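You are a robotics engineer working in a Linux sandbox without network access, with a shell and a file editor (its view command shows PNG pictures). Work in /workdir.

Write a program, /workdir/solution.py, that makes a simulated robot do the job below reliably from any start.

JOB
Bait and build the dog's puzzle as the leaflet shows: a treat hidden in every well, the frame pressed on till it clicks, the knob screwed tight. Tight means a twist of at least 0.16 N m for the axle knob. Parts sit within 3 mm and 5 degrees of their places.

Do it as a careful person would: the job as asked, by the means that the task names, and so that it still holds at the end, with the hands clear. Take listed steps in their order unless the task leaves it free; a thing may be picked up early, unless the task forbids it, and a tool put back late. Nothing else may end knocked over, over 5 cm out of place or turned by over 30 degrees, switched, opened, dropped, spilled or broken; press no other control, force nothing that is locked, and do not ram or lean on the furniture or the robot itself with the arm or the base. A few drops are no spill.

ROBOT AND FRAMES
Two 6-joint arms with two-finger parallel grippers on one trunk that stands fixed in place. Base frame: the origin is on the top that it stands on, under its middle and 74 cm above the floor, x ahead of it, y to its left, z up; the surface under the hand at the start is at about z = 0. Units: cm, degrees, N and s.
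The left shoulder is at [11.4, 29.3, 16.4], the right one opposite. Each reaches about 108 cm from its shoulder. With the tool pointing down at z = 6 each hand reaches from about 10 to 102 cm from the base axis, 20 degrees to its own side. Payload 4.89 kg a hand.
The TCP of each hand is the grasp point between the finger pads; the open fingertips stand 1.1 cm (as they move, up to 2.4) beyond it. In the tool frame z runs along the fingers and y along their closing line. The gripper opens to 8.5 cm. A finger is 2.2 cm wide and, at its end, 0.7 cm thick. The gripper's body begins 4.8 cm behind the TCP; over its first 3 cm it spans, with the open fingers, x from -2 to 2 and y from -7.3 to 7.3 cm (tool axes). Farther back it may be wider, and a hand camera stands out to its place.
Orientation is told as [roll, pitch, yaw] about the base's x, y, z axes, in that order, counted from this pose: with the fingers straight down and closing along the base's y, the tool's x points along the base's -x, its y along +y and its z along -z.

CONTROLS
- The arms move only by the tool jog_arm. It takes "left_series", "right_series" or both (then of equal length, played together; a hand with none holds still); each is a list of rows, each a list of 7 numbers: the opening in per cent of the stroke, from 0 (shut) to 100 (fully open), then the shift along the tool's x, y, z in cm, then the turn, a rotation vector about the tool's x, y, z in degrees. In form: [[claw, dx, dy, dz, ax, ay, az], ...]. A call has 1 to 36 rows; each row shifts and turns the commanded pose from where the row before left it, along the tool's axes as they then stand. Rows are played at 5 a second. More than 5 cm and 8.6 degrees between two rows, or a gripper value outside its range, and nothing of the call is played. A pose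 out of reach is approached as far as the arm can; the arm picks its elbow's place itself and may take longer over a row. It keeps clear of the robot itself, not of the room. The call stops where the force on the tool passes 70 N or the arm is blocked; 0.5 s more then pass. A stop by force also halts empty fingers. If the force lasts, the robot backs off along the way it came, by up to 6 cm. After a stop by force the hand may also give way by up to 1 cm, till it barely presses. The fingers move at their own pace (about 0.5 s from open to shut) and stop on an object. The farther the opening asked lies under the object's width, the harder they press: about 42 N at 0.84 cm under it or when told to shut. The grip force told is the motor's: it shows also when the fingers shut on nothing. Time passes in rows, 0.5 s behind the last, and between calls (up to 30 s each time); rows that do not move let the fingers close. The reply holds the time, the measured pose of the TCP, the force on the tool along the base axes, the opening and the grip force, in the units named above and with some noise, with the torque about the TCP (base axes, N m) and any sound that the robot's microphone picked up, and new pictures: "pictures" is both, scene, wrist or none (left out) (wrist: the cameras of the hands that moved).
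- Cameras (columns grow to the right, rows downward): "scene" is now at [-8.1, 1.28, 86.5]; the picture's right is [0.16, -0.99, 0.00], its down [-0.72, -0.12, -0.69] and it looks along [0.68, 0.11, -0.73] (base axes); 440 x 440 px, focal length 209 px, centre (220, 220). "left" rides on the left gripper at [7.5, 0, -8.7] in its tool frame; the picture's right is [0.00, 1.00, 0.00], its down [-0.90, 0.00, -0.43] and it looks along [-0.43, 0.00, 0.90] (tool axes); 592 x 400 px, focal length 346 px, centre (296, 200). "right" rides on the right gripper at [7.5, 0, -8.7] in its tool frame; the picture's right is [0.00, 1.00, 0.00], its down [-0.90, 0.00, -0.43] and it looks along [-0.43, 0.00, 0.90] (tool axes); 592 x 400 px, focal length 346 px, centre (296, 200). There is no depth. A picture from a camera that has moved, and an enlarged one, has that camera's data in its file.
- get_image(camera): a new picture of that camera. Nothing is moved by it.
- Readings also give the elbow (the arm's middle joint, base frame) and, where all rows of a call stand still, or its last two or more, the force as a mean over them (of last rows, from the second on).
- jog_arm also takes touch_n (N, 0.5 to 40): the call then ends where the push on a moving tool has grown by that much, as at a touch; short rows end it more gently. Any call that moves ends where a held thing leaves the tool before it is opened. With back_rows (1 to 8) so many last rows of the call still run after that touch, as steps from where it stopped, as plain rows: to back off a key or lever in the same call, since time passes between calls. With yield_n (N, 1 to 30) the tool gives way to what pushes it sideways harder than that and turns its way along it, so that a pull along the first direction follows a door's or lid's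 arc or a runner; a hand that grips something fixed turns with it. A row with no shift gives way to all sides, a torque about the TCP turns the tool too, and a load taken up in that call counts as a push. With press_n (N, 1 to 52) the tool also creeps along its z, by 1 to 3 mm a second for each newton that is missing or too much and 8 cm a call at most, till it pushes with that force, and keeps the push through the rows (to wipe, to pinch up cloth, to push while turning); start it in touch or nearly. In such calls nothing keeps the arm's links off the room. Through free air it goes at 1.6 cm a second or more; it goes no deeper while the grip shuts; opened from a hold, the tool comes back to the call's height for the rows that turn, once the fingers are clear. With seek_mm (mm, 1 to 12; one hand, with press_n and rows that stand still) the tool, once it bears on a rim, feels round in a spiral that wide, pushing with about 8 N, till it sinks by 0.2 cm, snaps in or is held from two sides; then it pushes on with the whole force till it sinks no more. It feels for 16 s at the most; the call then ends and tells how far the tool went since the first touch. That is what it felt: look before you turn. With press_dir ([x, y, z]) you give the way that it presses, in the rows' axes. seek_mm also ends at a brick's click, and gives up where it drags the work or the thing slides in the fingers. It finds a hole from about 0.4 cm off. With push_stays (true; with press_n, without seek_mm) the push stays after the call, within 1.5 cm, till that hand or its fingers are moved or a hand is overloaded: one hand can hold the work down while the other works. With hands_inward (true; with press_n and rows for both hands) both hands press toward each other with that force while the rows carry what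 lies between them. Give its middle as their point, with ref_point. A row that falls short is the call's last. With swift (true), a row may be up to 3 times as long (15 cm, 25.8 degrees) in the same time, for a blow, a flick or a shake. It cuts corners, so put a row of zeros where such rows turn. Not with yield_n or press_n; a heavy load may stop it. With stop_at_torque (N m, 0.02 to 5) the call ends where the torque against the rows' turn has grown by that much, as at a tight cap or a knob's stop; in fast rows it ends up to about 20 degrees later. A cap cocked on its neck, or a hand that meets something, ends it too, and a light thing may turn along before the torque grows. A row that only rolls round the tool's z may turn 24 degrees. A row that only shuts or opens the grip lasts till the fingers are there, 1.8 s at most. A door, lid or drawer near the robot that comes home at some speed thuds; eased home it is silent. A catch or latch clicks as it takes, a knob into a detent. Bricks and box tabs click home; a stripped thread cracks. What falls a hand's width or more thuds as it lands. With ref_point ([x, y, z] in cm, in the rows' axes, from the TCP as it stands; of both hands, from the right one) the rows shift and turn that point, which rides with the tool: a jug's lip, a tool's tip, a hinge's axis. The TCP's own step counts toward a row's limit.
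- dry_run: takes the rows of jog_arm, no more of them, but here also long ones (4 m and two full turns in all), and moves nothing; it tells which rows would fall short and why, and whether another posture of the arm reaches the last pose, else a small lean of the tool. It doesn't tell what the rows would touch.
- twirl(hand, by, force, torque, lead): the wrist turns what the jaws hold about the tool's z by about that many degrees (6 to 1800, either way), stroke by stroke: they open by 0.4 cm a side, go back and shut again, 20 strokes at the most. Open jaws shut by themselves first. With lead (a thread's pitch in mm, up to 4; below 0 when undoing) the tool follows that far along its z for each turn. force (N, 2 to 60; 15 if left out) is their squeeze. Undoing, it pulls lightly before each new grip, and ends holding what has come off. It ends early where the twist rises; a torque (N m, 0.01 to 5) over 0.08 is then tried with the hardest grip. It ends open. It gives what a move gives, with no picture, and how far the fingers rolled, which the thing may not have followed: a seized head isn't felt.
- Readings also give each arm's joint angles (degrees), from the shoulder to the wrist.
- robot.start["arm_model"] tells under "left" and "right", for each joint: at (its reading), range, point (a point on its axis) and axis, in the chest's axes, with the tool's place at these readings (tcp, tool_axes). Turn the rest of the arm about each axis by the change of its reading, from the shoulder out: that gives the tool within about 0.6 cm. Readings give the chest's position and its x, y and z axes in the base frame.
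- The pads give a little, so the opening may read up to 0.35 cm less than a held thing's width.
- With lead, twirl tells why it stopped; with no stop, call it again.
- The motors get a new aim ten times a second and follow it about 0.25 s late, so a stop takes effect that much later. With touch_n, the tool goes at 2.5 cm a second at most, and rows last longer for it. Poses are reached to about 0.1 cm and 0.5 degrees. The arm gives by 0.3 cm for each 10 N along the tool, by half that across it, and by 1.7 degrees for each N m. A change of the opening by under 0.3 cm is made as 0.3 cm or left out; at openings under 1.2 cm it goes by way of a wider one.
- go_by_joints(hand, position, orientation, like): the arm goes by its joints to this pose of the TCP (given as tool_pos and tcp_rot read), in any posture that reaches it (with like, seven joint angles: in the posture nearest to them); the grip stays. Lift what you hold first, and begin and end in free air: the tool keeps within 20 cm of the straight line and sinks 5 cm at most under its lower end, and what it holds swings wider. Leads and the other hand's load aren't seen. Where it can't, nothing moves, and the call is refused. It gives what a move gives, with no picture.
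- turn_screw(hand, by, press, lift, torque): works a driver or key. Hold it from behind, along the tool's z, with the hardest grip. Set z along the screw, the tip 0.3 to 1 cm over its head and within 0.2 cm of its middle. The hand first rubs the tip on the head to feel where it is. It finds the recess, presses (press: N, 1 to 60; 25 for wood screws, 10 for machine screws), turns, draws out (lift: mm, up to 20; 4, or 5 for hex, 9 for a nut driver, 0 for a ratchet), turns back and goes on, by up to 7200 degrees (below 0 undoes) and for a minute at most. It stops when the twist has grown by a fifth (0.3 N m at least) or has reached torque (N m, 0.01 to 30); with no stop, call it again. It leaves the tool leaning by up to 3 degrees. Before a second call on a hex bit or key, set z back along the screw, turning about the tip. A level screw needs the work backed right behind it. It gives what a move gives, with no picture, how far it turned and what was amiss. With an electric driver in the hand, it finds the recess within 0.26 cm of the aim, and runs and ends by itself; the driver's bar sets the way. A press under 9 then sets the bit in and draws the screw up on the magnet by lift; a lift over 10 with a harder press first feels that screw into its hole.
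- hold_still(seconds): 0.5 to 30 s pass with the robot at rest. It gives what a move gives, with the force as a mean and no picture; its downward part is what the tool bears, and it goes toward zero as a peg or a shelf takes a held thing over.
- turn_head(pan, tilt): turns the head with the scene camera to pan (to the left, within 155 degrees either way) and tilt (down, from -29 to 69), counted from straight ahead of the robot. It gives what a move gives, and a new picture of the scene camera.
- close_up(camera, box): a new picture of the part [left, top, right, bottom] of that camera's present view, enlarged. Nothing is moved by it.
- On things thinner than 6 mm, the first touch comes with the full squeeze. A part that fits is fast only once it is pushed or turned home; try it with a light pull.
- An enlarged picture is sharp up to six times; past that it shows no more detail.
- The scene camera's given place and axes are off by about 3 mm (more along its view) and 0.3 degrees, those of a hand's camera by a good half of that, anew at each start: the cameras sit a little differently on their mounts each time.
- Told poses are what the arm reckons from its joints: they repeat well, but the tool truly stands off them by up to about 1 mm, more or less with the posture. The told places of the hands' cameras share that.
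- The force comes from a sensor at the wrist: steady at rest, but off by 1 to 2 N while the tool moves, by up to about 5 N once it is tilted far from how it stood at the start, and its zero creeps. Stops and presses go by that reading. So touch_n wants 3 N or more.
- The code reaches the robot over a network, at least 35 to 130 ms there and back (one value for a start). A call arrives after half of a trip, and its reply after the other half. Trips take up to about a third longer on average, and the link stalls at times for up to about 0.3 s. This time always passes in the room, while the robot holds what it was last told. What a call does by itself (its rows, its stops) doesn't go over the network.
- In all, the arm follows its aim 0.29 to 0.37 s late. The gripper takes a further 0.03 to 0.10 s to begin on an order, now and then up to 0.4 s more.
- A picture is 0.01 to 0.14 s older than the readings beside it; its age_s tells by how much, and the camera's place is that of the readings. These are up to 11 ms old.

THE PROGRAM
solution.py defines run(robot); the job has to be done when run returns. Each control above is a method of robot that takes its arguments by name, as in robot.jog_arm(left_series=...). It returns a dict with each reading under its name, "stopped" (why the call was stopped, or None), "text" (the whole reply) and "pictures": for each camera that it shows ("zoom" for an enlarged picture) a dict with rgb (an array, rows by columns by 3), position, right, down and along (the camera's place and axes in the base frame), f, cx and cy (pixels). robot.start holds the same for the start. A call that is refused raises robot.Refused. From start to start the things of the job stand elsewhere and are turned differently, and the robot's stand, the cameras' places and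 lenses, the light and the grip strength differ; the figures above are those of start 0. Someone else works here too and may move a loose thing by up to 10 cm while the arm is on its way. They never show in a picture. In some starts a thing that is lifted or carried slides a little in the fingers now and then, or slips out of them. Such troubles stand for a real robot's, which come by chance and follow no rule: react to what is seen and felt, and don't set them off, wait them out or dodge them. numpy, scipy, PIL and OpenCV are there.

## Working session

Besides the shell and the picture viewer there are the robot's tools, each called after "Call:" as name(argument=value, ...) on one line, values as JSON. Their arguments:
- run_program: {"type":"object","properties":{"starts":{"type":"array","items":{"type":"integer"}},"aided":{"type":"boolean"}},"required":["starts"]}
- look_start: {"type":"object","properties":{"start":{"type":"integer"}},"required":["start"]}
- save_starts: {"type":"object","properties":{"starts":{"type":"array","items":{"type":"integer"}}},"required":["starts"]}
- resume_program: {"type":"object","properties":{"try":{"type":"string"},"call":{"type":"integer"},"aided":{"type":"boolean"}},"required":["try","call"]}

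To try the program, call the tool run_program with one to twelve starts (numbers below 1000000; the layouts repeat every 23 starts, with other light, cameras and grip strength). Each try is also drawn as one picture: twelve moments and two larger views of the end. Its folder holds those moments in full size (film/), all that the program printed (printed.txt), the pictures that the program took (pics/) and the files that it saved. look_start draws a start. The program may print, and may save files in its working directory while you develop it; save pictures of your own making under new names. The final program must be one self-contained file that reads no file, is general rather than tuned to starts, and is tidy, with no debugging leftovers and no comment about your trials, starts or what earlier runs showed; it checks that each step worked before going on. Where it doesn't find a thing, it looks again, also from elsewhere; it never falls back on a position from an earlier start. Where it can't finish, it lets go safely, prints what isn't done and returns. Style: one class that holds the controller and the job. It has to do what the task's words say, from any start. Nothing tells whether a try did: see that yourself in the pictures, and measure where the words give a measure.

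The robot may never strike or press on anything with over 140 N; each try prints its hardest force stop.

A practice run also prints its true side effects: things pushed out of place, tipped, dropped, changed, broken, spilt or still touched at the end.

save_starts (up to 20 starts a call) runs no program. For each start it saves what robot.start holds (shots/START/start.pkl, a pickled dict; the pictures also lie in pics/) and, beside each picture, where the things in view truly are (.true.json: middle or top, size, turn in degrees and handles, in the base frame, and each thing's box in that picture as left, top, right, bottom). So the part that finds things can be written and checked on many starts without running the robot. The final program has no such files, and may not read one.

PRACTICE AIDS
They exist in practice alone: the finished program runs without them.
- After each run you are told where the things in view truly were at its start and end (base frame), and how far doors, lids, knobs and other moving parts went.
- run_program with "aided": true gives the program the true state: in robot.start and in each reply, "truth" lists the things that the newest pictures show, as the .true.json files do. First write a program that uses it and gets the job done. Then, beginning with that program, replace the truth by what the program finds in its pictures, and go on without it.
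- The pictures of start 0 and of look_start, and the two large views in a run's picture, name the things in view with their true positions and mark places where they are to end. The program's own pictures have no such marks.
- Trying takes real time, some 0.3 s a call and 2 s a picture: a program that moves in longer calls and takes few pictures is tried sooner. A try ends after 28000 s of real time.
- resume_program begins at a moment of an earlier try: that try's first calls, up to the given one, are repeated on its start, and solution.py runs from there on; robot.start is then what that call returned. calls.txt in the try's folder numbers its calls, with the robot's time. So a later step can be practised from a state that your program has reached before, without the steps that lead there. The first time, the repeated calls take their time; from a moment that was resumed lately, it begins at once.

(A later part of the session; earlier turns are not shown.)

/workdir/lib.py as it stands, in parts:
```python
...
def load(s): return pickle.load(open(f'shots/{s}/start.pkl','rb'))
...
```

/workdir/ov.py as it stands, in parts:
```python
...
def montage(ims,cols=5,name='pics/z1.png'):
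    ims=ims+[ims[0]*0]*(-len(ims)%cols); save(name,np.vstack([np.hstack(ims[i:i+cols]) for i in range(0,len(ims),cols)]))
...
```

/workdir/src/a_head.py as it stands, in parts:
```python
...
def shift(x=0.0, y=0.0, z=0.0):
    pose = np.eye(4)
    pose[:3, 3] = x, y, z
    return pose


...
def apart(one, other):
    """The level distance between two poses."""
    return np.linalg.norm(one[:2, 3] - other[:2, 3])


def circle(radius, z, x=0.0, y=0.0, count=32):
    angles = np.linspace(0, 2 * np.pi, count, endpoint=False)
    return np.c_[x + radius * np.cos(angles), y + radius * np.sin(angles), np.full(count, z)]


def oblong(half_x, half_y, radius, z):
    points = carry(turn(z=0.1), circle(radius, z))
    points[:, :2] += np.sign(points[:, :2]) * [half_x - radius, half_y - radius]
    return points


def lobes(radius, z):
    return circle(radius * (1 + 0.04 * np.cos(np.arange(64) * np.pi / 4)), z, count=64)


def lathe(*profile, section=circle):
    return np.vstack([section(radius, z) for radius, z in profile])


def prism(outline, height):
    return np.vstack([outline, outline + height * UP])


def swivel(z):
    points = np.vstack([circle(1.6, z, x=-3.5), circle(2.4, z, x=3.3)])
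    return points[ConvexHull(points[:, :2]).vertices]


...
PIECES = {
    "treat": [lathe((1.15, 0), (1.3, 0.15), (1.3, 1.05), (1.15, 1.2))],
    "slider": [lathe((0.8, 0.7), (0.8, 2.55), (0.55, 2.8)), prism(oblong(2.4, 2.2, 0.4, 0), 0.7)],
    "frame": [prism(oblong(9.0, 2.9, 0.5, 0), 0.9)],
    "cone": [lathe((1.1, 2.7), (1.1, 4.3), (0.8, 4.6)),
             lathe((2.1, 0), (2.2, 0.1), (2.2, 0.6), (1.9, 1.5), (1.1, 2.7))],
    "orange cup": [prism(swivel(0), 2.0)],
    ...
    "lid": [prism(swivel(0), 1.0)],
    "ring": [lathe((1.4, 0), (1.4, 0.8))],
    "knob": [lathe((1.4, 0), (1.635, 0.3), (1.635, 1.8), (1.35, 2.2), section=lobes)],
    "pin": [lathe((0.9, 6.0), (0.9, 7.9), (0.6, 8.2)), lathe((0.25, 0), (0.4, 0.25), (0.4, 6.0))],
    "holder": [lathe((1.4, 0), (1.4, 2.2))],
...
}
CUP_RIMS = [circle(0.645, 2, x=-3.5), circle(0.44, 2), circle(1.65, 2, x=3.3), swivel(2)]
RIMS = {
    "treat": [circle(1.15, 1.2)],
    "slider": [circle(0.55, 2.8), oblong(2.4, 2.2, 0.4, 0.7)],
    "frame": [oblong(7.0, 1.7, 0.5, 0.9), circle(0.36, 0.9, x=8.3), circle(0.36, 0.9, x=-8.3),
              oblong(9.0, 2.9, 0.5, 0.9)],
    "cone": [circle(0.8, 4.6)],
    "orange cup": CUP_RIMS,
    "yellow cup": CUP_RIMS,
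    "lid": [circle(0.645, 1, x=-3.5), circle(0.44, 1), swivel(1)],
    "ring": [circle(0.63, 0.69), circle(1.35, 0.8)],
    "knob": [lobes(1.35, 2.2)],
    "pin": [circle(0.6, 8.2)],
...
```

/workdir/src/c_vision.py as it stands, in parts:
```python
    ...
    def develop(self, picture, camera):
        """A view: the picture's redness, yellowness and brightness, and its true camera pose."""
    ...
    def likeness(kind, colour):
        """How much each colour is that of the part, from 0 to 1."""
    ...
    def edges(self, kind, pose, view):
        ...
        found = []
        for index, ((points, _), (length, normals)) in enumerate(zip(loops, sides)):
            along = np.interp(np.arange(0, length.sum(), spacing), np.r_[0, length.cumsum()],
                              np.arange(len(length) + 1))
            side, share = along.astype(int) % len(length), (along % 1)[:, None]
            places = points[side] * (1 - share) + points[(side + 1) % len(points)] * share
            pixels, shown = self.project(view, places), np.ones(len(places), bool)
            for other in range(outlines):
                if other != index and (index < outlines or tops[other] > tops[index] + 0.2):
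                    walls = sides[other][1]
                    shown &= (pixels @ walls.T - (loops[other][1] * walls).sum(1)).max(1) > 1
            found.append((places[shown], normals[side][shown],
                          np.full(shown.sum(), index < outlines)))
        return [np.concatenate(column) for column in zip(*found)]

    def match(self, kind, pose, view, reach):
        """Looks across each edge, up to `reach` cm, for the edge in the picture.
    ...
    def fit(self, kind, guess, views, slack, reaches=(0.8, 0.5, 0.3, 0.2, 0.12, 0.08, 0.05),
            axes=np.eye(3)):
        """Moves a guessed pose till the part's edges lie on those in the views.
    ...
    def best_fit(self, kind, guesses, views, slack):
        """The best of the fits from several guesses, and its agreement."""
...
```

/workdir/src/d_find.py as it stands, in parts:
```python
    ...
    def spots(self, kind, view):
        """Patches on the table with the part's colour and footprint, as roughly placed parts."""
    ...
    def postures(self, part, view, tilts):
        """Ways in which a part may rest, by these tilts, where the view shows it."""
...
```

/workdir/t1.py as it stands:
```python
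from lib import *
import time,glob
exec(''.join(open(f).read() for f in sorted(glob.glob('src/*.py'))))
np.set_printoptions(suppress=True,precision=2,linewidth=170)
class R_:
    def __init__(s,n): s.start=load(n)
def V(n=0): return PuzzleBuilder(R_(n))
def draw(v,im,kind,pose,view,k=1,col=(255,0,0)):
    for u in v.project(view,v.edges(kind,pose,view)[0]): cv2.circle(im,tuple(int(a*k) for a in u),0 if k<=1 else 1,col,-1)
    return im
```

```bash
cd /workdir && time python3 t9.py; cat lib.py; python3 -c "
import pickle
D=pickle.load(open('runs/009_start1/data.pkl','rb'))
seen=set()
for s in (1,3,12,14,19,21):
  D=pickle.load(open(f'runs/009_start{s}/data.pkl','rb'))
  for h,t,ps in D['parts']:
    if t['name'] not in seen: seen.add(t['name']); print(t)
"
```

```text
orange cup 1:s0.33 a0.67/0.76 t0/2 dz0.15 | 3:s0.55 a0.27/0.31 t11/9 dz-0.04 | 12:s0.41 a0.21/0.29 t10/12 dz-0.18 | 14:s0.44 a0.11/0.27 t9/35 dz1.81 | 19:s0.47 a0.40/0.80 t9/10 dz-0.08 | 21:s0.43 a0.42/0.67 t10/10 dz0.10
yellow cup 1:s0.76 a0.64/0.74 t0/2 dz0.23 | 3:s0.73 a0.71/0.75 t0/1 dz0.17 | 12:s0.75 a0.65/0.71 t0/2 dz0.24 | 14:s0.74 a0.58/0.72 t0/2 dz0.30 | 19:s0.76 a0.63/0.74 t0/2 dz0.24 | 21:s0.87 a0.71/0.75 t0/2 dz0.16
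lid 1:s0.69 a0.69/0.73 t0/2 dz0.19 | 3:s0.79 a0.71/0.83 t0/2 dz0.29 | 12:s0.79 a0.69/0.81 t0/1 dz0.20 | 14:s0.78 a0.68/0.78 t0/2 dz0.29 | 19:s0.73 a0.71/0.81 t0/2 dz0.18 | 21:s0.77 a0.65/0.80 t0/2 dz0.31
pin 1:s0.87 a0.74/0.75 t0/2 dz-0.06 | 3:s0.86 a0.73/0.73 t0/3 dz0.03 | 12:s0.85 a0.74/0.76 t0/2 dz-0.02 | 14:s0.90 a0.72/0.75 t0/3 dz0.03 | 19:s0.85 a0.72/0.76 t0/3 dz-0.02 | 21:s0.86 a0.72/0.74 t0/3 dz0.06
ring 1:s0.70 a0.69/0.64 t0/10 dz-0.08 | 3:s0.63 a0.70/0.75 t0/6 dz0.11 | 12:s0.69 a0.70/0.72 t0/7 dz0.08 | 14:s0.78 a0.47/0.67 t35/28 dz0.18 | 19:s0.70 a0.39/0.73 t36/127 dz-0.23 | 21:s0.61 a0.74/0.57 t0/11 dz0.21
slider 1:s0.89 a0.91/0.88 t0/0 dz0.03 | 3:s0.88 a0.54/0.95 t17/162 dz-1.92 | 12:s0.89 a0.94/0.90 t0/0 dz-0.03 | 14:s0.97 a0.93/0.92 t0/0 dz0.04 | 19:s0.91 a0.93/0.91 t0/0 dz0.02 | 21:s0.89 a0.46/0.86 t15/15 dz0.04
cone 1:s0.90 a0.41/0.70 t28/28 dz0.16 | 3:s0.76 a0.26/0.82 t46/46 dz0.03 | 12:s0.83 a0.64/0.67 t0/2 dz0.43 | 12:s0.87 a0.36/0.61 t16/37 dz-0.44 | 14:s0.86 a0.67/0.67 t0/1 dz0.39 | 19:s0.84 a0.67/0.66 t0/1 dz0.39 | 21:s0.86 a0.69/0.70 t0/2 dz0.43
treat 1:s0.58 a0.19/0.51 t90/109 dz0.13 | 1:s0.76 a0.46/0.94 t33/151 dz0.11 | 1:s0.72 a0.34/0.85 t52/131 dz-0.16 | 1:s0.72 a0.34/0.97 t50/131 dz-0.17 | 3:s0.80 a0.82/0.61 t0/11 dz0.17 | 12:s0.77 a0.82/0.63 t0/11 dz0.10 | 14:s0.78 a0.73/0.63 t0/12 dz0.24 | 14:s0.50 a0.25/0.83 t93/87 dz-0.13 | 14:s0.75 a0.38/0.95 t42/139 dz-0.13 | 14:s0.50 a0.29/0.84 t92/93 dz-0.30 | 14:s0.51 a0.28/0.84 t92/93 dz-0.14 | 14:s0.52 a0.28/0.75 t92/85 dz-0.19 | 14:s0.51 a0.26/0.85 t91/86 dz-0.02 | 19:s0.80 a0.84/0.62 t0/12 dz0.41 | 19:s0.68 a0.41/0.66 t32/25 dz-0.19 | 21:s0.74 a0.80/0.60 t0/11 dz0.29
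knob 19:s0.42 a0.72/0.70 t0/2 dz-0.20 | 21:s0.36 a0.70/0.67 t0/2 dz-0.21
frame 21:s0.72 a0.76/0.74 t0/1 dz-0.09
import pickle,sys,json,numpy as np,cv2
def load(s): return pickle.load(open(f'shots/{s}/start.pkl','rb'))
def proj(p,P):
    d=np.asarray(P,float)-np.asarray(p['position'])
    z=d@np.asarray(p['along'])
    return np.stack([p['cx']+p['f']*(d@np.asarray(p['right']))/z,p['cy']+p['f']*(d@np.asarray(p['down']))/z],-1)
def ortho(p,x0,x1,y0,y1,z,s):
    xs=x1-(np.arange(int((x1-x0)*s))+.5)/s; ys=y1-(np.arange(int((y1-y0)*s))+.5)/s
    X,Y=np.meshgrid(xs,ys,indexing='ij')
    uv=proj(p,np.stack([X,Y,np.full_like(X,z)],-1)).astype(np.float32)-.5
    return cv2.remap(p['rgb'],uv[...,0],uv[...,1],cv2.INTER_CUBIC)
def save(n,im): cv2.imwrite(n,np.ascontiguousarray(im[:,:,::-1]) if im.ndim==3 else im)
def loadpic(n):
    p=json.load(open(n.replace('.png','.json')))
    p['rgb']=cv2.imread(n)[:,:,::-1].copy()
    for k in('position','right','down','along'): p[k]=np.array(p[k])
    return p
{'name': 'swivel cup', 'centre': [42.1, -35.1, 2.0], 'size': [4.8, 10.8, 2.0], 'yaw': -104.0, 'tilt': 0, 'foot_top_z': [1.0, 3.0]}
{'name': 'swivel lid', 'centre': [45.7, -18.5, 1.5], 'size': [4.8, 10.8, 1.0], 'yaw': 66.0, 'tilt': 0, 'foot_top_z': [1.0, 2.0]}
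{'name': 'lock pin', 'centre': [55.5, -20.5, 5.1], 'size': [1.8, 1.8, 8.2], 'yaw': 90.0, 'tilt': 0, 'foot_top_z': [1.0, 9.2]}
{'name': 'spacer ring', 'centre': [46.3, -42.1, 0.4], 'size': [2.8, 2.8, 0.8], 'yaw': 106.0, 'tilt': 0, 'foot_top_z': [0.0, 0.8]}
{'name': 'puzzle slider', 'centre': [49.7, 28.6, 2.4], 'size': [4.4, 4.8, 2.8], 'yaw': -151.0, 'tilt': 0, 'foot_top_z': [1.0, 3.8]}
{'name': 'hiding cone', 'centre': [34.9, 8.9, 3.0], 'size': [4.4, 4.4, 4.6], 'yaw': 95.0, 'tilt': 28, 'foot_top_z': [-0.2, 6.2]}
{'name': 'round dog treat', 'centre': [49.2, 47.2, 1.3], 'size': [2.6, 2.6, 1.2], 'yaw': 180.0, 'tilt': 90, 'foot_top_z': [-0.5, 3.1]}
{'name': 'axle knob', 'centre': [61.8, -44.2, 2.1], 'size': [3.4, 3.4, 2.2], 'yaw': 8.0, 'tilt': 0, 'foot_top_z': [1.0, 3.2]}
{'name': 'slider frame', 'centre': [64.5, -22.0, 1.5], 'size': [5.8, 18.0, 0.9], 'yaw': 180.0, 'tilt': 0, 'foot_top_z': [1.0, 1.9]}
real	0m24.676s
user	0m24.687s
sys	0m0.159s
```

View /workdir/pics/z1.png

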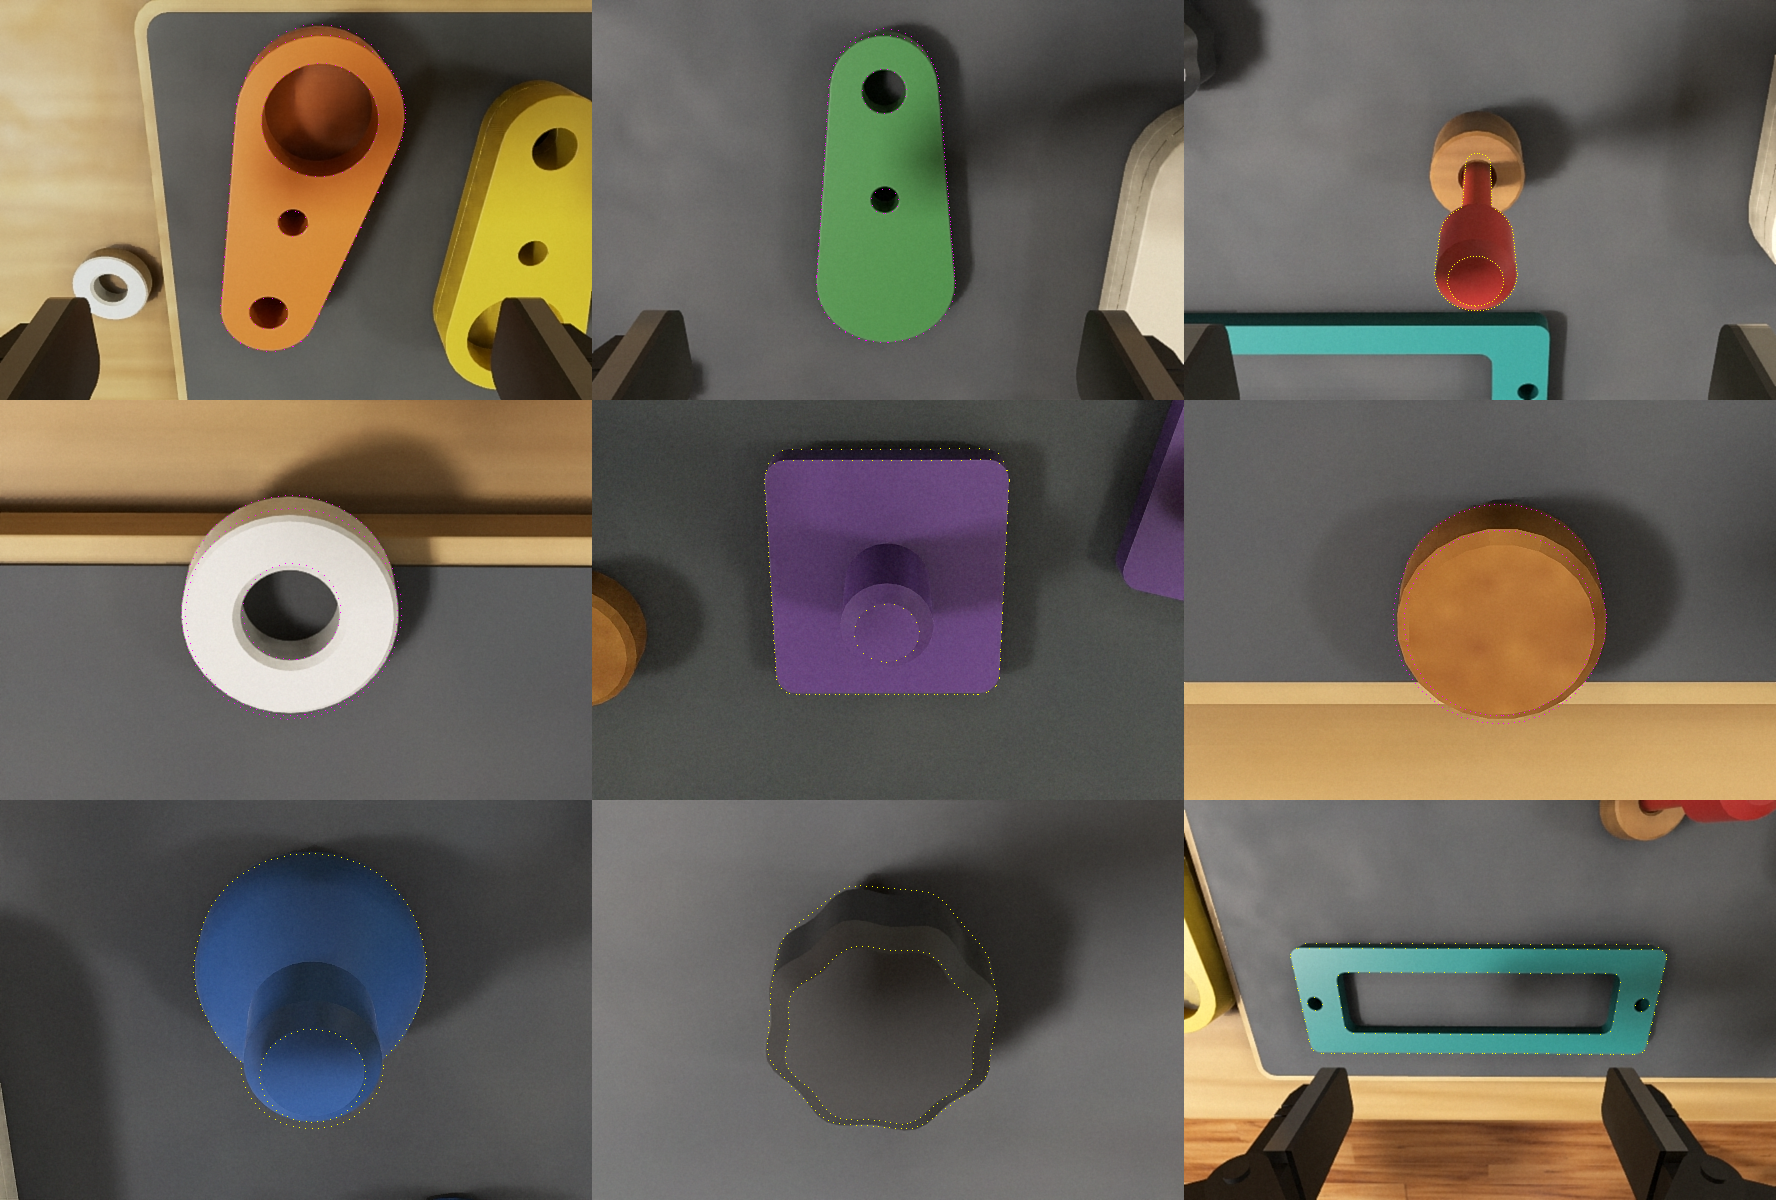

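```bash
cd /workdir && cat > t10.py <<'EOF'
"""tune shapes"""
from ov import *
import t1
CAL=pickle.load(open('cal.pkl','rb'))
N={'swivel cup':'cup','swivel lid':'lid','lock pin':'pin','spacer ring':'ring','puzzle slider':'slider','hiding cone':'cone','round dog treat':'treat','axle knob':'knob','slider frame':'frame'}
def sw(z,a,b,xa=-3.5,xb=3.3):
    p=np.vstack([circle(a,z,x=xa),circle(b,z,x=xb)]); return p[ConvexHull(p[:,:2]).vertices]
M={
'treat':([1.3,.15,.15],lambda r,c,h:([lathe((r-c,0),(r,h),(r,1.2-h),(r-c,1.2))],[circle(r-c,1.2),circle(r,1.2-h)])),
'ring':([1.4,.08,.63,.1],lambda r,c,i,d:([lathe((r-c,0),(r,c),(r,.8-c),(r-c,.8))],[circle(i,.8-d),circle(i+d,.8),circle(r-c,.8),circle(r,.8-c)])),
'cone':([2.2,.6,1.9,1.5,1.1,2.7,4.3,.8,2.1],lambda R,h0,r1,h1,r,h2,h3,rt,r0:([lathe((r,h2),(r,h3),(rt,4.6)),lathe((r0,0),(R,.1),(R,h0),(r1,h1),(r,h2))],[circle(rt,4.6),circle(r,h3)])),
'lid':([1.6,2.4,-3.5,3.3,.645,.44],lambda a,b,xa,xb,h,p:([prism(sw(0,a,b,xa,xb),1)],[circle(h,1,x=xa),circle(p,1),sw(1,a,b,xa,xb)])),
'cup':([1.6,2.4,-3.5,3.3,.645,.44,1.65],lambda a,b,xa,xb,h,p,w:([prism(sw(0,a,b,xa,xb),2)],[circle(h,2,x=xa),circle(p,2),circle(w,2,x=xb),sw(2,a,b,xa,xb)])),
'frame':([9,2.9,.5,7,1.7,.5,.36,8.3],lambda a,b,r,c,d,q,h,x:([prism(oblong(a,b,r,0),.9)],[oblong(c,d,q,.9),circle(h,.9,x=x),circle(h,.9,x=-x),oblong(a,b,r,.9)])),
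'knob':([1.4,1.635,.3,1.8,1.35],lambda a,r,h0,h1,t:([lathe((a,0),(r,h0),(r,h1),(t,2.2),section=lobes)],[lobes(t,2.2),lobes(r,h1)])),
'pin':([.9,6,7.9,.6,.4],lambda r,h0,h1,t,s:([lathe((r,h0),(r,h1),(t,8.2)),lathe((.25,0),(s,.25),(s,h0))],[circle(t,8.2),circle(r,h1)])),
'slider':([2.4,2.2,.4,.7,.8,2.55,.55],lambda a,b,q,h,r,h1,t:([lathe((r,h),(r,h1),(t,2.8)),prism(oblong(a,b,q,0),h)],[circle(t,2.8),circle(r,h1),oblong(a,b,q,h)])),
}
def setm(K,x):
    for k in (['orange cup','yellow cup'] if K=='cup' else [K]): PIECES[k],RIMS[k]=M[K][1](*x)
for K in sys.argv[1:]:
    x=np.array(M[K][0],float); setm(K,x); cases=[]
    for s in (1,3,12,14,19,21):
        D=pickle.load(open(f'runs/009_start{s}/data.pkl','rb')); v=V(s); v.mat=shift(*D['B']+[3,0,1])
        for h,t,ps in D['parts']:
            if N[t['name']]!=K: continue
            v.mount[h],v.grey[h],v.base=CAL[s,h]; vs=[]
            for p in ps: v.now=p['read']; vs.append(v.develop(p,h))
            c=[q for kk in (['orange cup','yellow cup'] if K=='cup' else [K]) for q in v.spots(kk,vs[0]) if apart(q.pose,shift(*t['centre']))<2.5]
            if not c: continue
            q=max(c,key=lambda q:q.score); k=q.kind; flat=t['tilt']<3
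            sl=(1,1,.03,.1,.1,20) if flat and K!='pin' else (1,1,1,20,20,20)
            pose,a=v.best_fit(k,v.postures(q,vs[1],[0] if flat else [t['tilt']]),vs[2:],sl)
            if a>.55: cases.append([k,pose,vs[2:],sl,ps[2],flat])
    def score(x,keep=False):
        setm(K,x); S=[]
        for c in cases:
            p=v.fit(c[0],c[1],c[2],c[3],(.12,.08,.05,.05))
            if keep and not c[5]: c[1]=p
            pl,_,off,d=v.match(c[0],p,c[2][0],.1); sc=c[2][0]['f']/np.linalg.norm(pl.mean(0)-c[2][0]['pose'][:3,3])
            S.append(np.mean(d/(1+(off/(.025*sc))**2)))
        return np.mean(S)
    b=score(x,True); b0=b
    for st in (.1,.05,.02,.02,.01):
        for i in range(len(x)):
            for sg in (1,-1):
                while True:
                    y=x.copy(); y[i]+=sg*st
                    try: c=score(y)
                    except Exception: break
                    if c>b+1e-4: x,b=y,c
                    else: break
        b=score(x,True)
    print(K,len(cases),'%.3f->%.3f'%(b0,b),x,flush=True)
EOF
(python3 t10.py treat ring lid knob slider > /tmp/a.txt 2>&1 & python3 t10.py cone cup frame pin > /tmp/b.txt 2>&1; wait); cat /tmp/a.txt /tmp/b.txt
```

```text
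treat 13 0.772->0.775 [1.3  0.15 0.16]
ring 6 0.685->0.837 [ 1.4  -0.    0.63  0.01]
lid 6 0.621->0.819 [ 1.62  2.42 -3.46  3.26  0.62  0.43]
numpy/_core/fromnumeric.py:3860: RuntimeWarning: Mean of empty slice.
  return _methods._mean(a, axis=axis, dtype=dtype,
numpy/_core/_methods.py:144: RuntimeWarning: invalid value encountered in scalar divide
  ret = ret.dtype.type(ret / rcount)
knob 0 nan->nan [1.4  1.64 0.3  1.8  1.35]
slider 6 0.872->0.886 [2.4  2.2  0.43 0.69 0.75 2.54 0.55]
cone 7 0.660->0.795 [2.2  0.95 2.   1.6  1.1  2.9  4.3  0.8  2.1 ]
cup 9 0.626->0.785 [ 1.63  2.42 -3.45  3.26  0.62  0.44  1.63]
frame 1 0.513->0.733 [9.   2.92 0.61 6.95 1.66 0.54 0.33 8.27]
pin 6 0.673->0.755 [0.92 5.71 7.84 0.6  0.4 ]
```

```bash
cd /workdir && python3 - <<'EOF'
s=open('t10.py').read()
s=s.replace("""'ring':([1.4,.08,.63,.1],lambda r,c,i,d:([lathe((r-c,0),(r,c),(r,.8-c),(r-c,.8))],[circle(i,.8-d),circle(i+d,.8),circle(r-c,.8),circle(r,.8-c)])),""","""'ring':([1.4,.06,.63,.06],lambda r,c,i,d:([lathe((r-c,0),(r,c),(r,.8-c),(r-c,.8))],[circle(i,.8-d),circle(r,.8-c)])),""")
s=s.replace("[lobes(t,2.2),lobes(r,h1)]","[lobes(t,2.2)]").replace("[2.2,.6,1.9,1.5,1.1,2.7,4.3,.8,2.1]","[2.2,.95,2.0,1.6,1.1,2.9,4.3,.8,2.1]").replace("[circle(t,8.2),circle(r,h1)]","[circle(t,8.2)]")
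open('t10.py','w').write(s)
EOF
(python3 t10.py ring knob > /tmp/a.txt 2>&1 & python3 t10.py cone pin > /tmp/b.txt 2>&1; wait); cat /tmp/a.txt /tmp/b.txt
cat > t11.py <<'EOF'
from ov import *
ims=[]
for s,name,i in ((3,'hiding cone',0),(1,'hiding cone',0),(19,'axle knob',0),(21,'axle knob',0),(14,'spacer ring',0),(1,'lock pin',0)):
    D=pickle.load(open(f'runs/009_start{s}/data.pkl','rb'))
    ims.append([ps for h,t,ps in D['parts'] if t['name']==name][i][2]['rgb'])
montage(ims,3)
EOF
python3 t11.py
```

```text
ring 6 0.887->0.908 [1.4  0.06 0.64 0.1 ]
numpy/_core/fromnumeric.py:3860: RuntimeWarning: Mean of empty slice.
  return _methods._mean(a, axis=axis, dtype=dtype,
numpy/_core/_methods.py:144: RuntimeWarning: invalid value encountered in scalar divide
  ret = ret.dtype.type(ret / rcount)
knob 0 nan->nan [1.4  1.64 0.3  1.8  1.35]
cone 7 0.778->0.779 [2.2  0.95 2.   1.6  1.1  2.9  4.31 0.8  2.1 ]
pin 6 0.675->0.745 [0.92 5.76 7.87 0.6  0.4 ]
```

View /workdir/pics/z1.png

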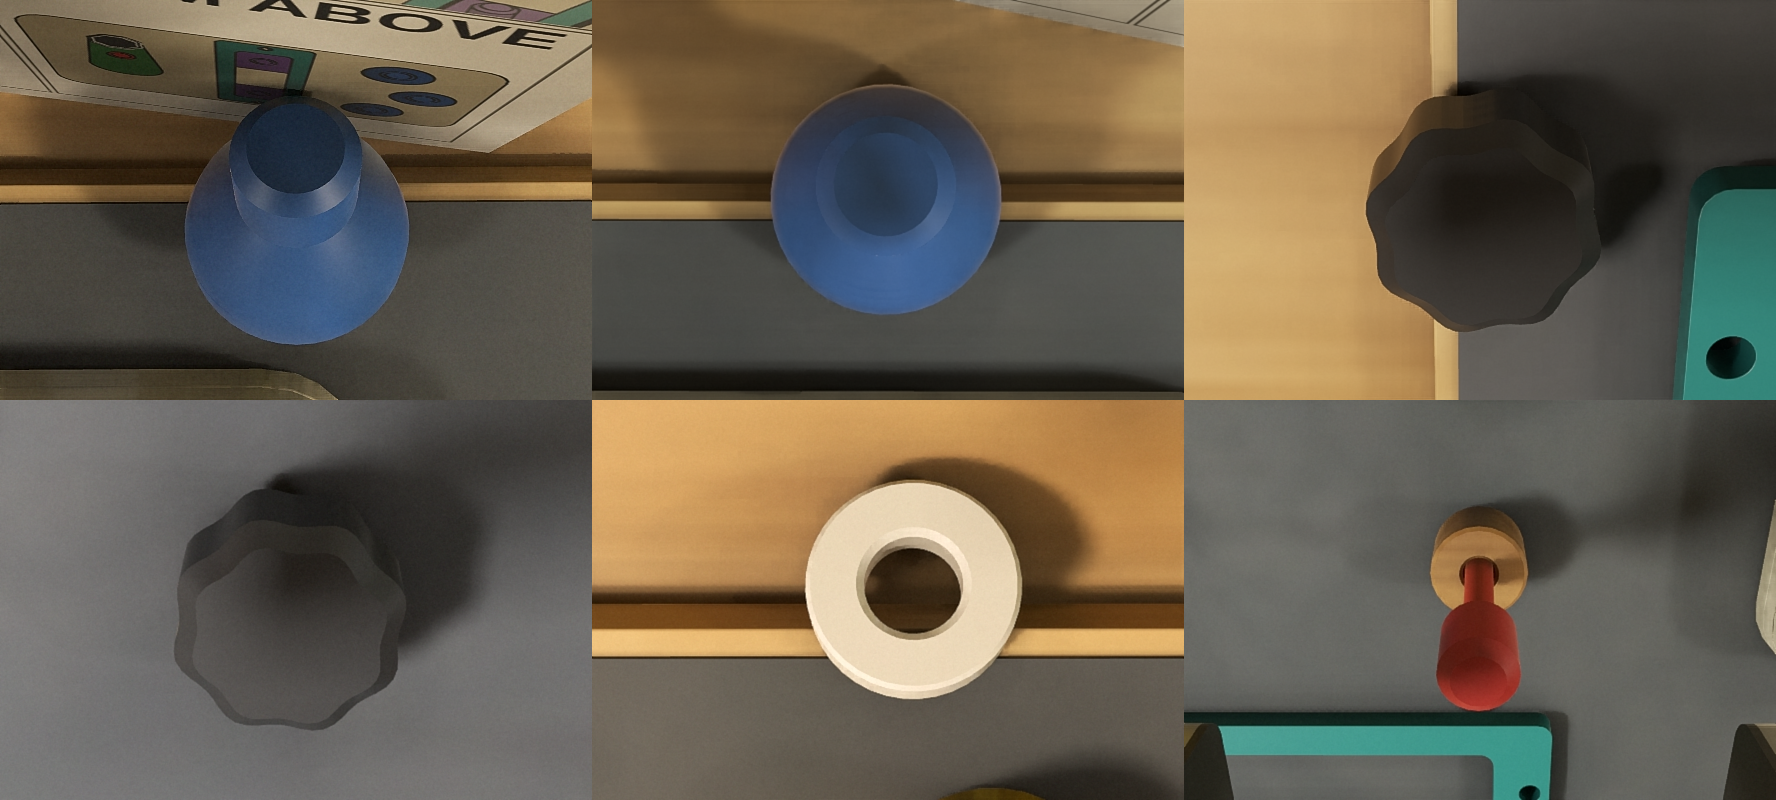

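```bash
cd /workdir && python3 - <<'EOF'
s=open('t10.py').read()
import re
a=s.index("'knob':(["); b=s.index("'pin':([")
s=s[:a]+"""'knob':([1.6,1.6,.3,1.9,1.35,.4],lambda a,r,h0,h1,t,m:([lathe((a,0),(r,h0),(r,h1),(t,2.2),section=LB(m))],[LB(m)(t,2.2),LB(m)(r,h1)])),\n"""+s[b:]
s=s.replace("M={","LB=lambda m:lambda r,z:circle(r*(1+m/10*np.cos(np.arange(64)*np.pi/4)),z,count=64)\nM={").replace("a>.55","a>.4")
open('t10.py','w').write(s)
EOF
python3 t10.py knob
```

```text
knob 2 0.488->0.593 [1.52 1.61 0.67 2.   1.3  0.44]
```

```bash
cd /workdir && python3 - <<'EOF'
import re
def sub(f,a,b):
    s=open(f).read(); assert a in s,(f,a); open(f,'w').write(s.replace(a,b))
H='src/a_head.py'
sub(H,"1 + 0.04 * np.cos","1 + 0.045 * np.cos")
sub(H,"circle(1.6, z, x=-3.5), circle(2.4, z, x=3.3)","circle(1.62, z, x=-3.48), circle(2.42, z, x=3.28)")
sub(H,'''lathe((0.8, 0.7), (0.8, 2.55), (0.55, 2.8))''','''lathe((0.78, 0.7), (0.78, 2.55), (0.55, 2.8))''')
sub(H,'''[lathe((1.1, 2.7), (1.1, 4.3), (0.8, 4.6)),
             lathe((2.1, 0), (2.2, 0.1), (2.2, 0.6), (1.9, 1.5), (1.1, 2.7))]''','''[lathe((1.1, 2.9), (1.1, 4.3), (0.8, 4.6)),
             lathe((2.1, 0), (2.2, 0.1), (2.2, 0.95), (2.0, 1.6), (1.1, 2.9))]''')
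sub(H,'"ring": [lathe((1.4, 0), (1.4, 0.8))]','"ring": [lathe((1.34, 0), (1.4, 0.06), (1.4, 0.74), (1.34, 0.8))]')
sub(H,'lathe((1.4, 0), (1.635, 0.3), (1.635, 1.8), (1.35, 2.2), section=lobes)','lathe((1.48, 0), (1.62, 0.4), (1.62, 1.95), (1.31, 2.2), section=lobes)')
sub(H,'lathe((0.9, 6.0), (0.9, 7.9), (0.6, 8.2)), lathe((0.25, 0), (0.4, 0.25), (0.4, 6.0))','lathe((0.9, 5.8), (0.9, 7.9), (0.6, 8.2)), lathe((0.25, 0), (0.4, 0.25), (0.4, 5.8))')
sub(H,'circle(0.645, 2, x=-3.5), circle(0.44, 2), circle(1.65, 2, x=3.3)','circle(0.63, 2, x=-3.48), circle(0.44, 2), circle(1.63, 2, x=3.28)')
sub(H,'"treat": [circle(1.15, 1.2)]','"treat": [circle(1.15, 1.2), circle(1.3, 1.05)]')
sub(H,'''[oblong(7.0, 1.7, 0.5, 0.9), circle(0.36, 0.9, x=8.3), circle(0.36, 0.9, x=-8.3),
              oblong(9.0, 2.9, 0.5, 0.9)]''','''[oblong(6.97, 1.67, 0.5, 0.9), circle(0.34, 0.9, x=8.3), circle(0.34, 0.9, x=-8.3),
              oblong(9.0, 2.92, 0.6, 0.9)]''')
sub(H,'"frame": [prism(oblong(9.0, 2.9, 0.5, 0), 0.9)]','"frame": [prism(oblong(9.0, 2.92, 0.6, 0), 0.9)]')
sub(H,'"cone": [circle(0.8, 4.6)]','"cone": [circle(0.8, 4.6), circle(1.1, 4.3)]')
sub(H,'circle(0.645, 1, x=-3.5)','circle(0.63, 1, x=-3.48)')
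sub(H,'[circle(0.63, 0.69), circle(1.35, 0.8)]','[circle(0.64, 0.7), circle(1.4, 0.74)]')
sub(H,'[lobes(1.35, 2.2)]','[lobes(1.31, 2.2), lobes(1.62, 1.95)]')
sub('src/c_vision.py','tops[other] > tops[index] + 0.2','tops[other] > tops[index] + 0.4')
EOF
python3 t9.py; grep -h -i -A3 "dry" runs/*/calls.txt | head -20; grep -l dry_run *.py
```

```text
orange cup 1:s0.33 a0.77/0.83 t0/1 dz0.10 | 3:s0.55 a0.27/0.33 t11/9 dz-0.02 | 12:s0.41 a0.20/0.24 t10/16 dz-0.27 | 14:s0.44 a0.14/0.20 t9/37 dz2.15 | 19:s0.49 a0.33/0.78 t9/10 dz-0.11 | 21:s0.44 a0.40/0.70 t10/10 dz0.08
yellow cup 1:s0.77 a0.83/0.82 t0/1 dz0.07 | 3:s0.75 a0.82/0.83 t0/0 dz0.10 | 12:s0.75 a0.83/0.80 t0/0 dz0.08 | 14:s0.75 a0.79/0.81 t0/1 dz0.13 | 19:s0.78 a0.82/0.82 t0/1 dz0.08 | 21:s0.87 a0.85/0.82 t0/0 dz0.00
lid 1:s0.73 a0.81/0.82 t0/1 dz0.05 | 3:s0.80 a0.88/0.91 t0/0 dz0.12 | 12:s0.79 a0.85/0.89 t0/1 dz0.09 | 14:s0.79 a0.85/0.86 t0/1 dz0.12 | 19:s0.73 a0.86/0.86 t0/1 dz0.07 | 21:s0.79 a0.84/0.88 t0/1 dz0.13
pin 1:s0.87 a0.68/0.77 t0/3 dz-0.11 | 3:s0.86 a0.68/0.75 t0/4 dz-0.02 | 12:s0.85 a0.69/0.78 t0/3 dz-0.05 | 14:s0.90 a0.67/0.76 t0/3 dz-0.03 | 19:s0.85 a0.66/0.78 t0/4 dz-0.05 | 21:s0.86 a0.66/0.76 t0/3 dz0.01
ring 1:s0.72 a0.92/0.91 t0/0 dz0.05 | 3:s0.64 a0.95/0.94 t0/0 dz0.06 | 12:s0.71 a0.92/0.90 t0/0 dz0.06 | 14:s0.79 a0.54/0.76 t35/30 dz0.03 | 19:s0.72 a0.43/0.95 t36/36 dz0.07 | 21:s0.62 a0.95/0.71 t0/9 dz0.07
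slider 1:s0.89 a0.91/0.88 t0/0 dz0.03 | 3:s0.88 a0.54/0.91 t17/17 dz0.09 | 12:s0.89 a0.94/0.91 t0/0 dz-0.03 | 14:s0.97 a0.93/0.92 t0/0 dz0.04 | 19:s0.91 a0.93/0.91 t0/0 dz0.01 | 21:s0.89 a0.46/0.86 t15/15 dz0.04
cone 1:s0.90 a0.31/0.73 t28/28 dz0.00 | 3:s0.76 a0.23/0.89 t46/46 dz-0.02 | 12:s0.83 a0.82/0.82 t0/0 dz-0.00 | 12:s0.87 a0.43/0.67 t16/137 dz-3.33 | 14:s0.86 a0.84/0.80 t0/0 dz-0.02 | 19:s0.84 a0.86/0.81 t0/0 dz-0.04 | 21:s0.86 a0.86/0.86 t0/0 dz0.00
treat 1:s0.58 a0.22/0.51 t90/109 dz0.13 | 1:s0.76 a0.48/0.94 t33/151 dz0.11 | 1:s0.72 a0.35/0.85 t52/131 dz-0.16 | 1:s0.72 a0.35/0.97 t50/131 dz-0.17 | 3:s0.80 a0.86/0.64 t0/12 dz0.12 | 12:s0.77 a0.87/0.65 t0/12 dz0.08 | 14:s0.78 a0.80/0.65 t0/12 dz0.16 | 14:s0.50 a0.27/0.83 t93/87 dz-0.13 | 14:s0.75 a0.44/0.95 t42/139 dz-0.13 | 14:s0.50 a0.28/0.82 t92/92 dz-0.28 | 14:s0.51 a0.28/0.83 t92/93 dz-0.13 | 14:s0.52 a0.27/0.84 t92/92 dz-0.17 | 14:s0.51 a0.26/0.85 t91/86 dz-0.02 | 19:s0.80 a0.88/0.65 t0/12 dz0.26 | 19:s0.68 a0.44/0.85 t32/32 dz-0.07 | 21:s0.74 a0.85/0.63 t0/12 dz0.16
knob 19:s0.42 a0.72/0.70 t0/1 dz-0.16 | 21:s0.36 a0.67/0.64 t0/2 dz-0.16
frame 21:s0.70 a0.83/0.82 t0/0 dz-0.08
```

```bash
cd /workdir && sed -i 's/lathe((0.9, 5.8), (0.9, 7.9), (0.6, 8.2)), lathe((0.25, 0), (0.4, 0.25), (0.4, 5.8))/lathe((0.9, 6.0), (0.9, 7.9), (0.6, 8.2)), lathe((0.25, 0), (0.4, 0.25), (0.4, 6.0))/' src/a_head.py && cat > t11.py <<'EOF'
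from ov import *
CAL=pickle.load(open('cal.pkl','rb'))
ims=[]
for s in (3,12,14):
    D=pickle.load(open(f'runs/009_start{s}/data.pkl','rb')); v=V(s); v.mat=shift(*D['B']+[3,0,1])
    for h,t,ps in D['parts']:
        if t['name']!='swivel cup' or t['tilt']<3: continue
        v.mount[h],v.grey[h],v.base=CAL[s,h]; vs=[]
        for p in ps: v.now=p['read']; vs.append(v.develop(p,h))
        k='orange cup'; q=max([q for q in v.spots(k,vs[0]) if apart(q.pose,shift(*t['centre']))<2.5],key=lambda q:q.score)
        ims.append(draw(v,ps[1]['rgb'].copy(),k,q.pose,vs[1],col=(0,0,255)))
        ims.append(np.dstack([v.likeness(k,vs[1]['colour'])*255]*3).astype(np.uint8))
        c=vs[1]['colour']; ims.append(np.clip(np.dstack([c[...,0],c[...,1],c[...,0]-.55*c[...,1]+.2])*200,0,255).astype(np.uint8))
montage(ims,3)
EOF
python3 t11.py
```

```text
(no output)
```

View /workdir/pics/z1.png

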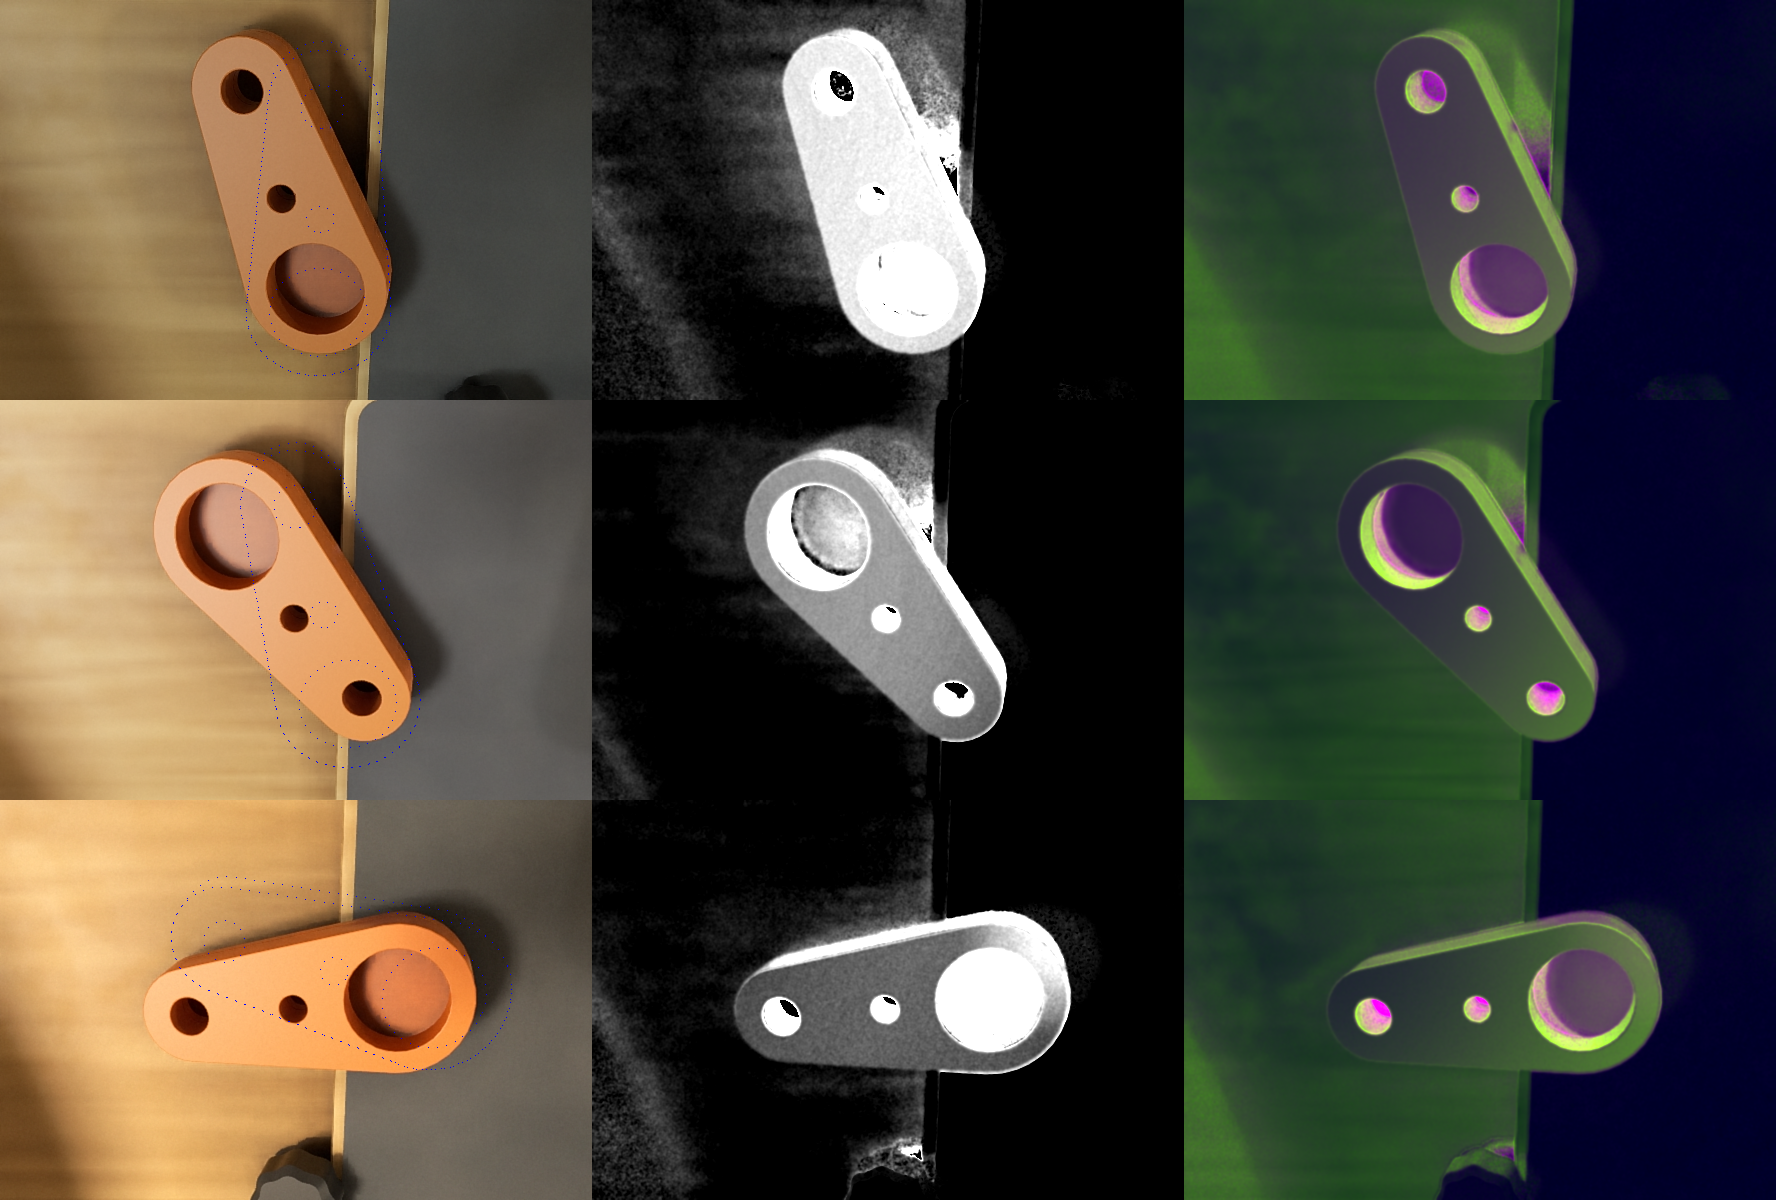

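```bash
cd /workdir && cat > t11.py <<'EOF'
from ov import *
CAL=pickle.load(open('cal.pkl','rb'))
ims=[]
def ramp(value, none, full): return np.clip((value - none) / (full - none), 0, 1)
for s in (1,3,12,14,19,21):
    D=pickle.load(open(f'runs/009_start{s}/data.pkl','rb')); v=V(s); v.mat=shift(*D['B']+[3,0,1])
    h,t,ps=[p for p in D['parts'] if p[1]['name']=='swivel cup'][0]
    v.mount[h],v.grey[h],v.base=CAL[s,h]; v.now=ps[0]['read']; w=v.develop(ps[0],h)
    red,yellow,bright=np.moveaxis(w['colour'],-1,0)
    like=ramp(red/(np.abs(yellow)+.03),.62,.8)*ramp(red,.08,.16)*ramp(yellow-.25*red,.02,.08)*ramp(bright+red,-.7,-.1)
    g=lambda a:np.dstack([a*255]*3).astype(np.uint8)
    ims+=[a[50:350,146:446] for a in (ps[0]['rgb'],g(v.likeness('orange cup',w['colour'])),g(like))]
montage(ims,6)
EOF
python3 t11.py
```

```text
(no output)
```

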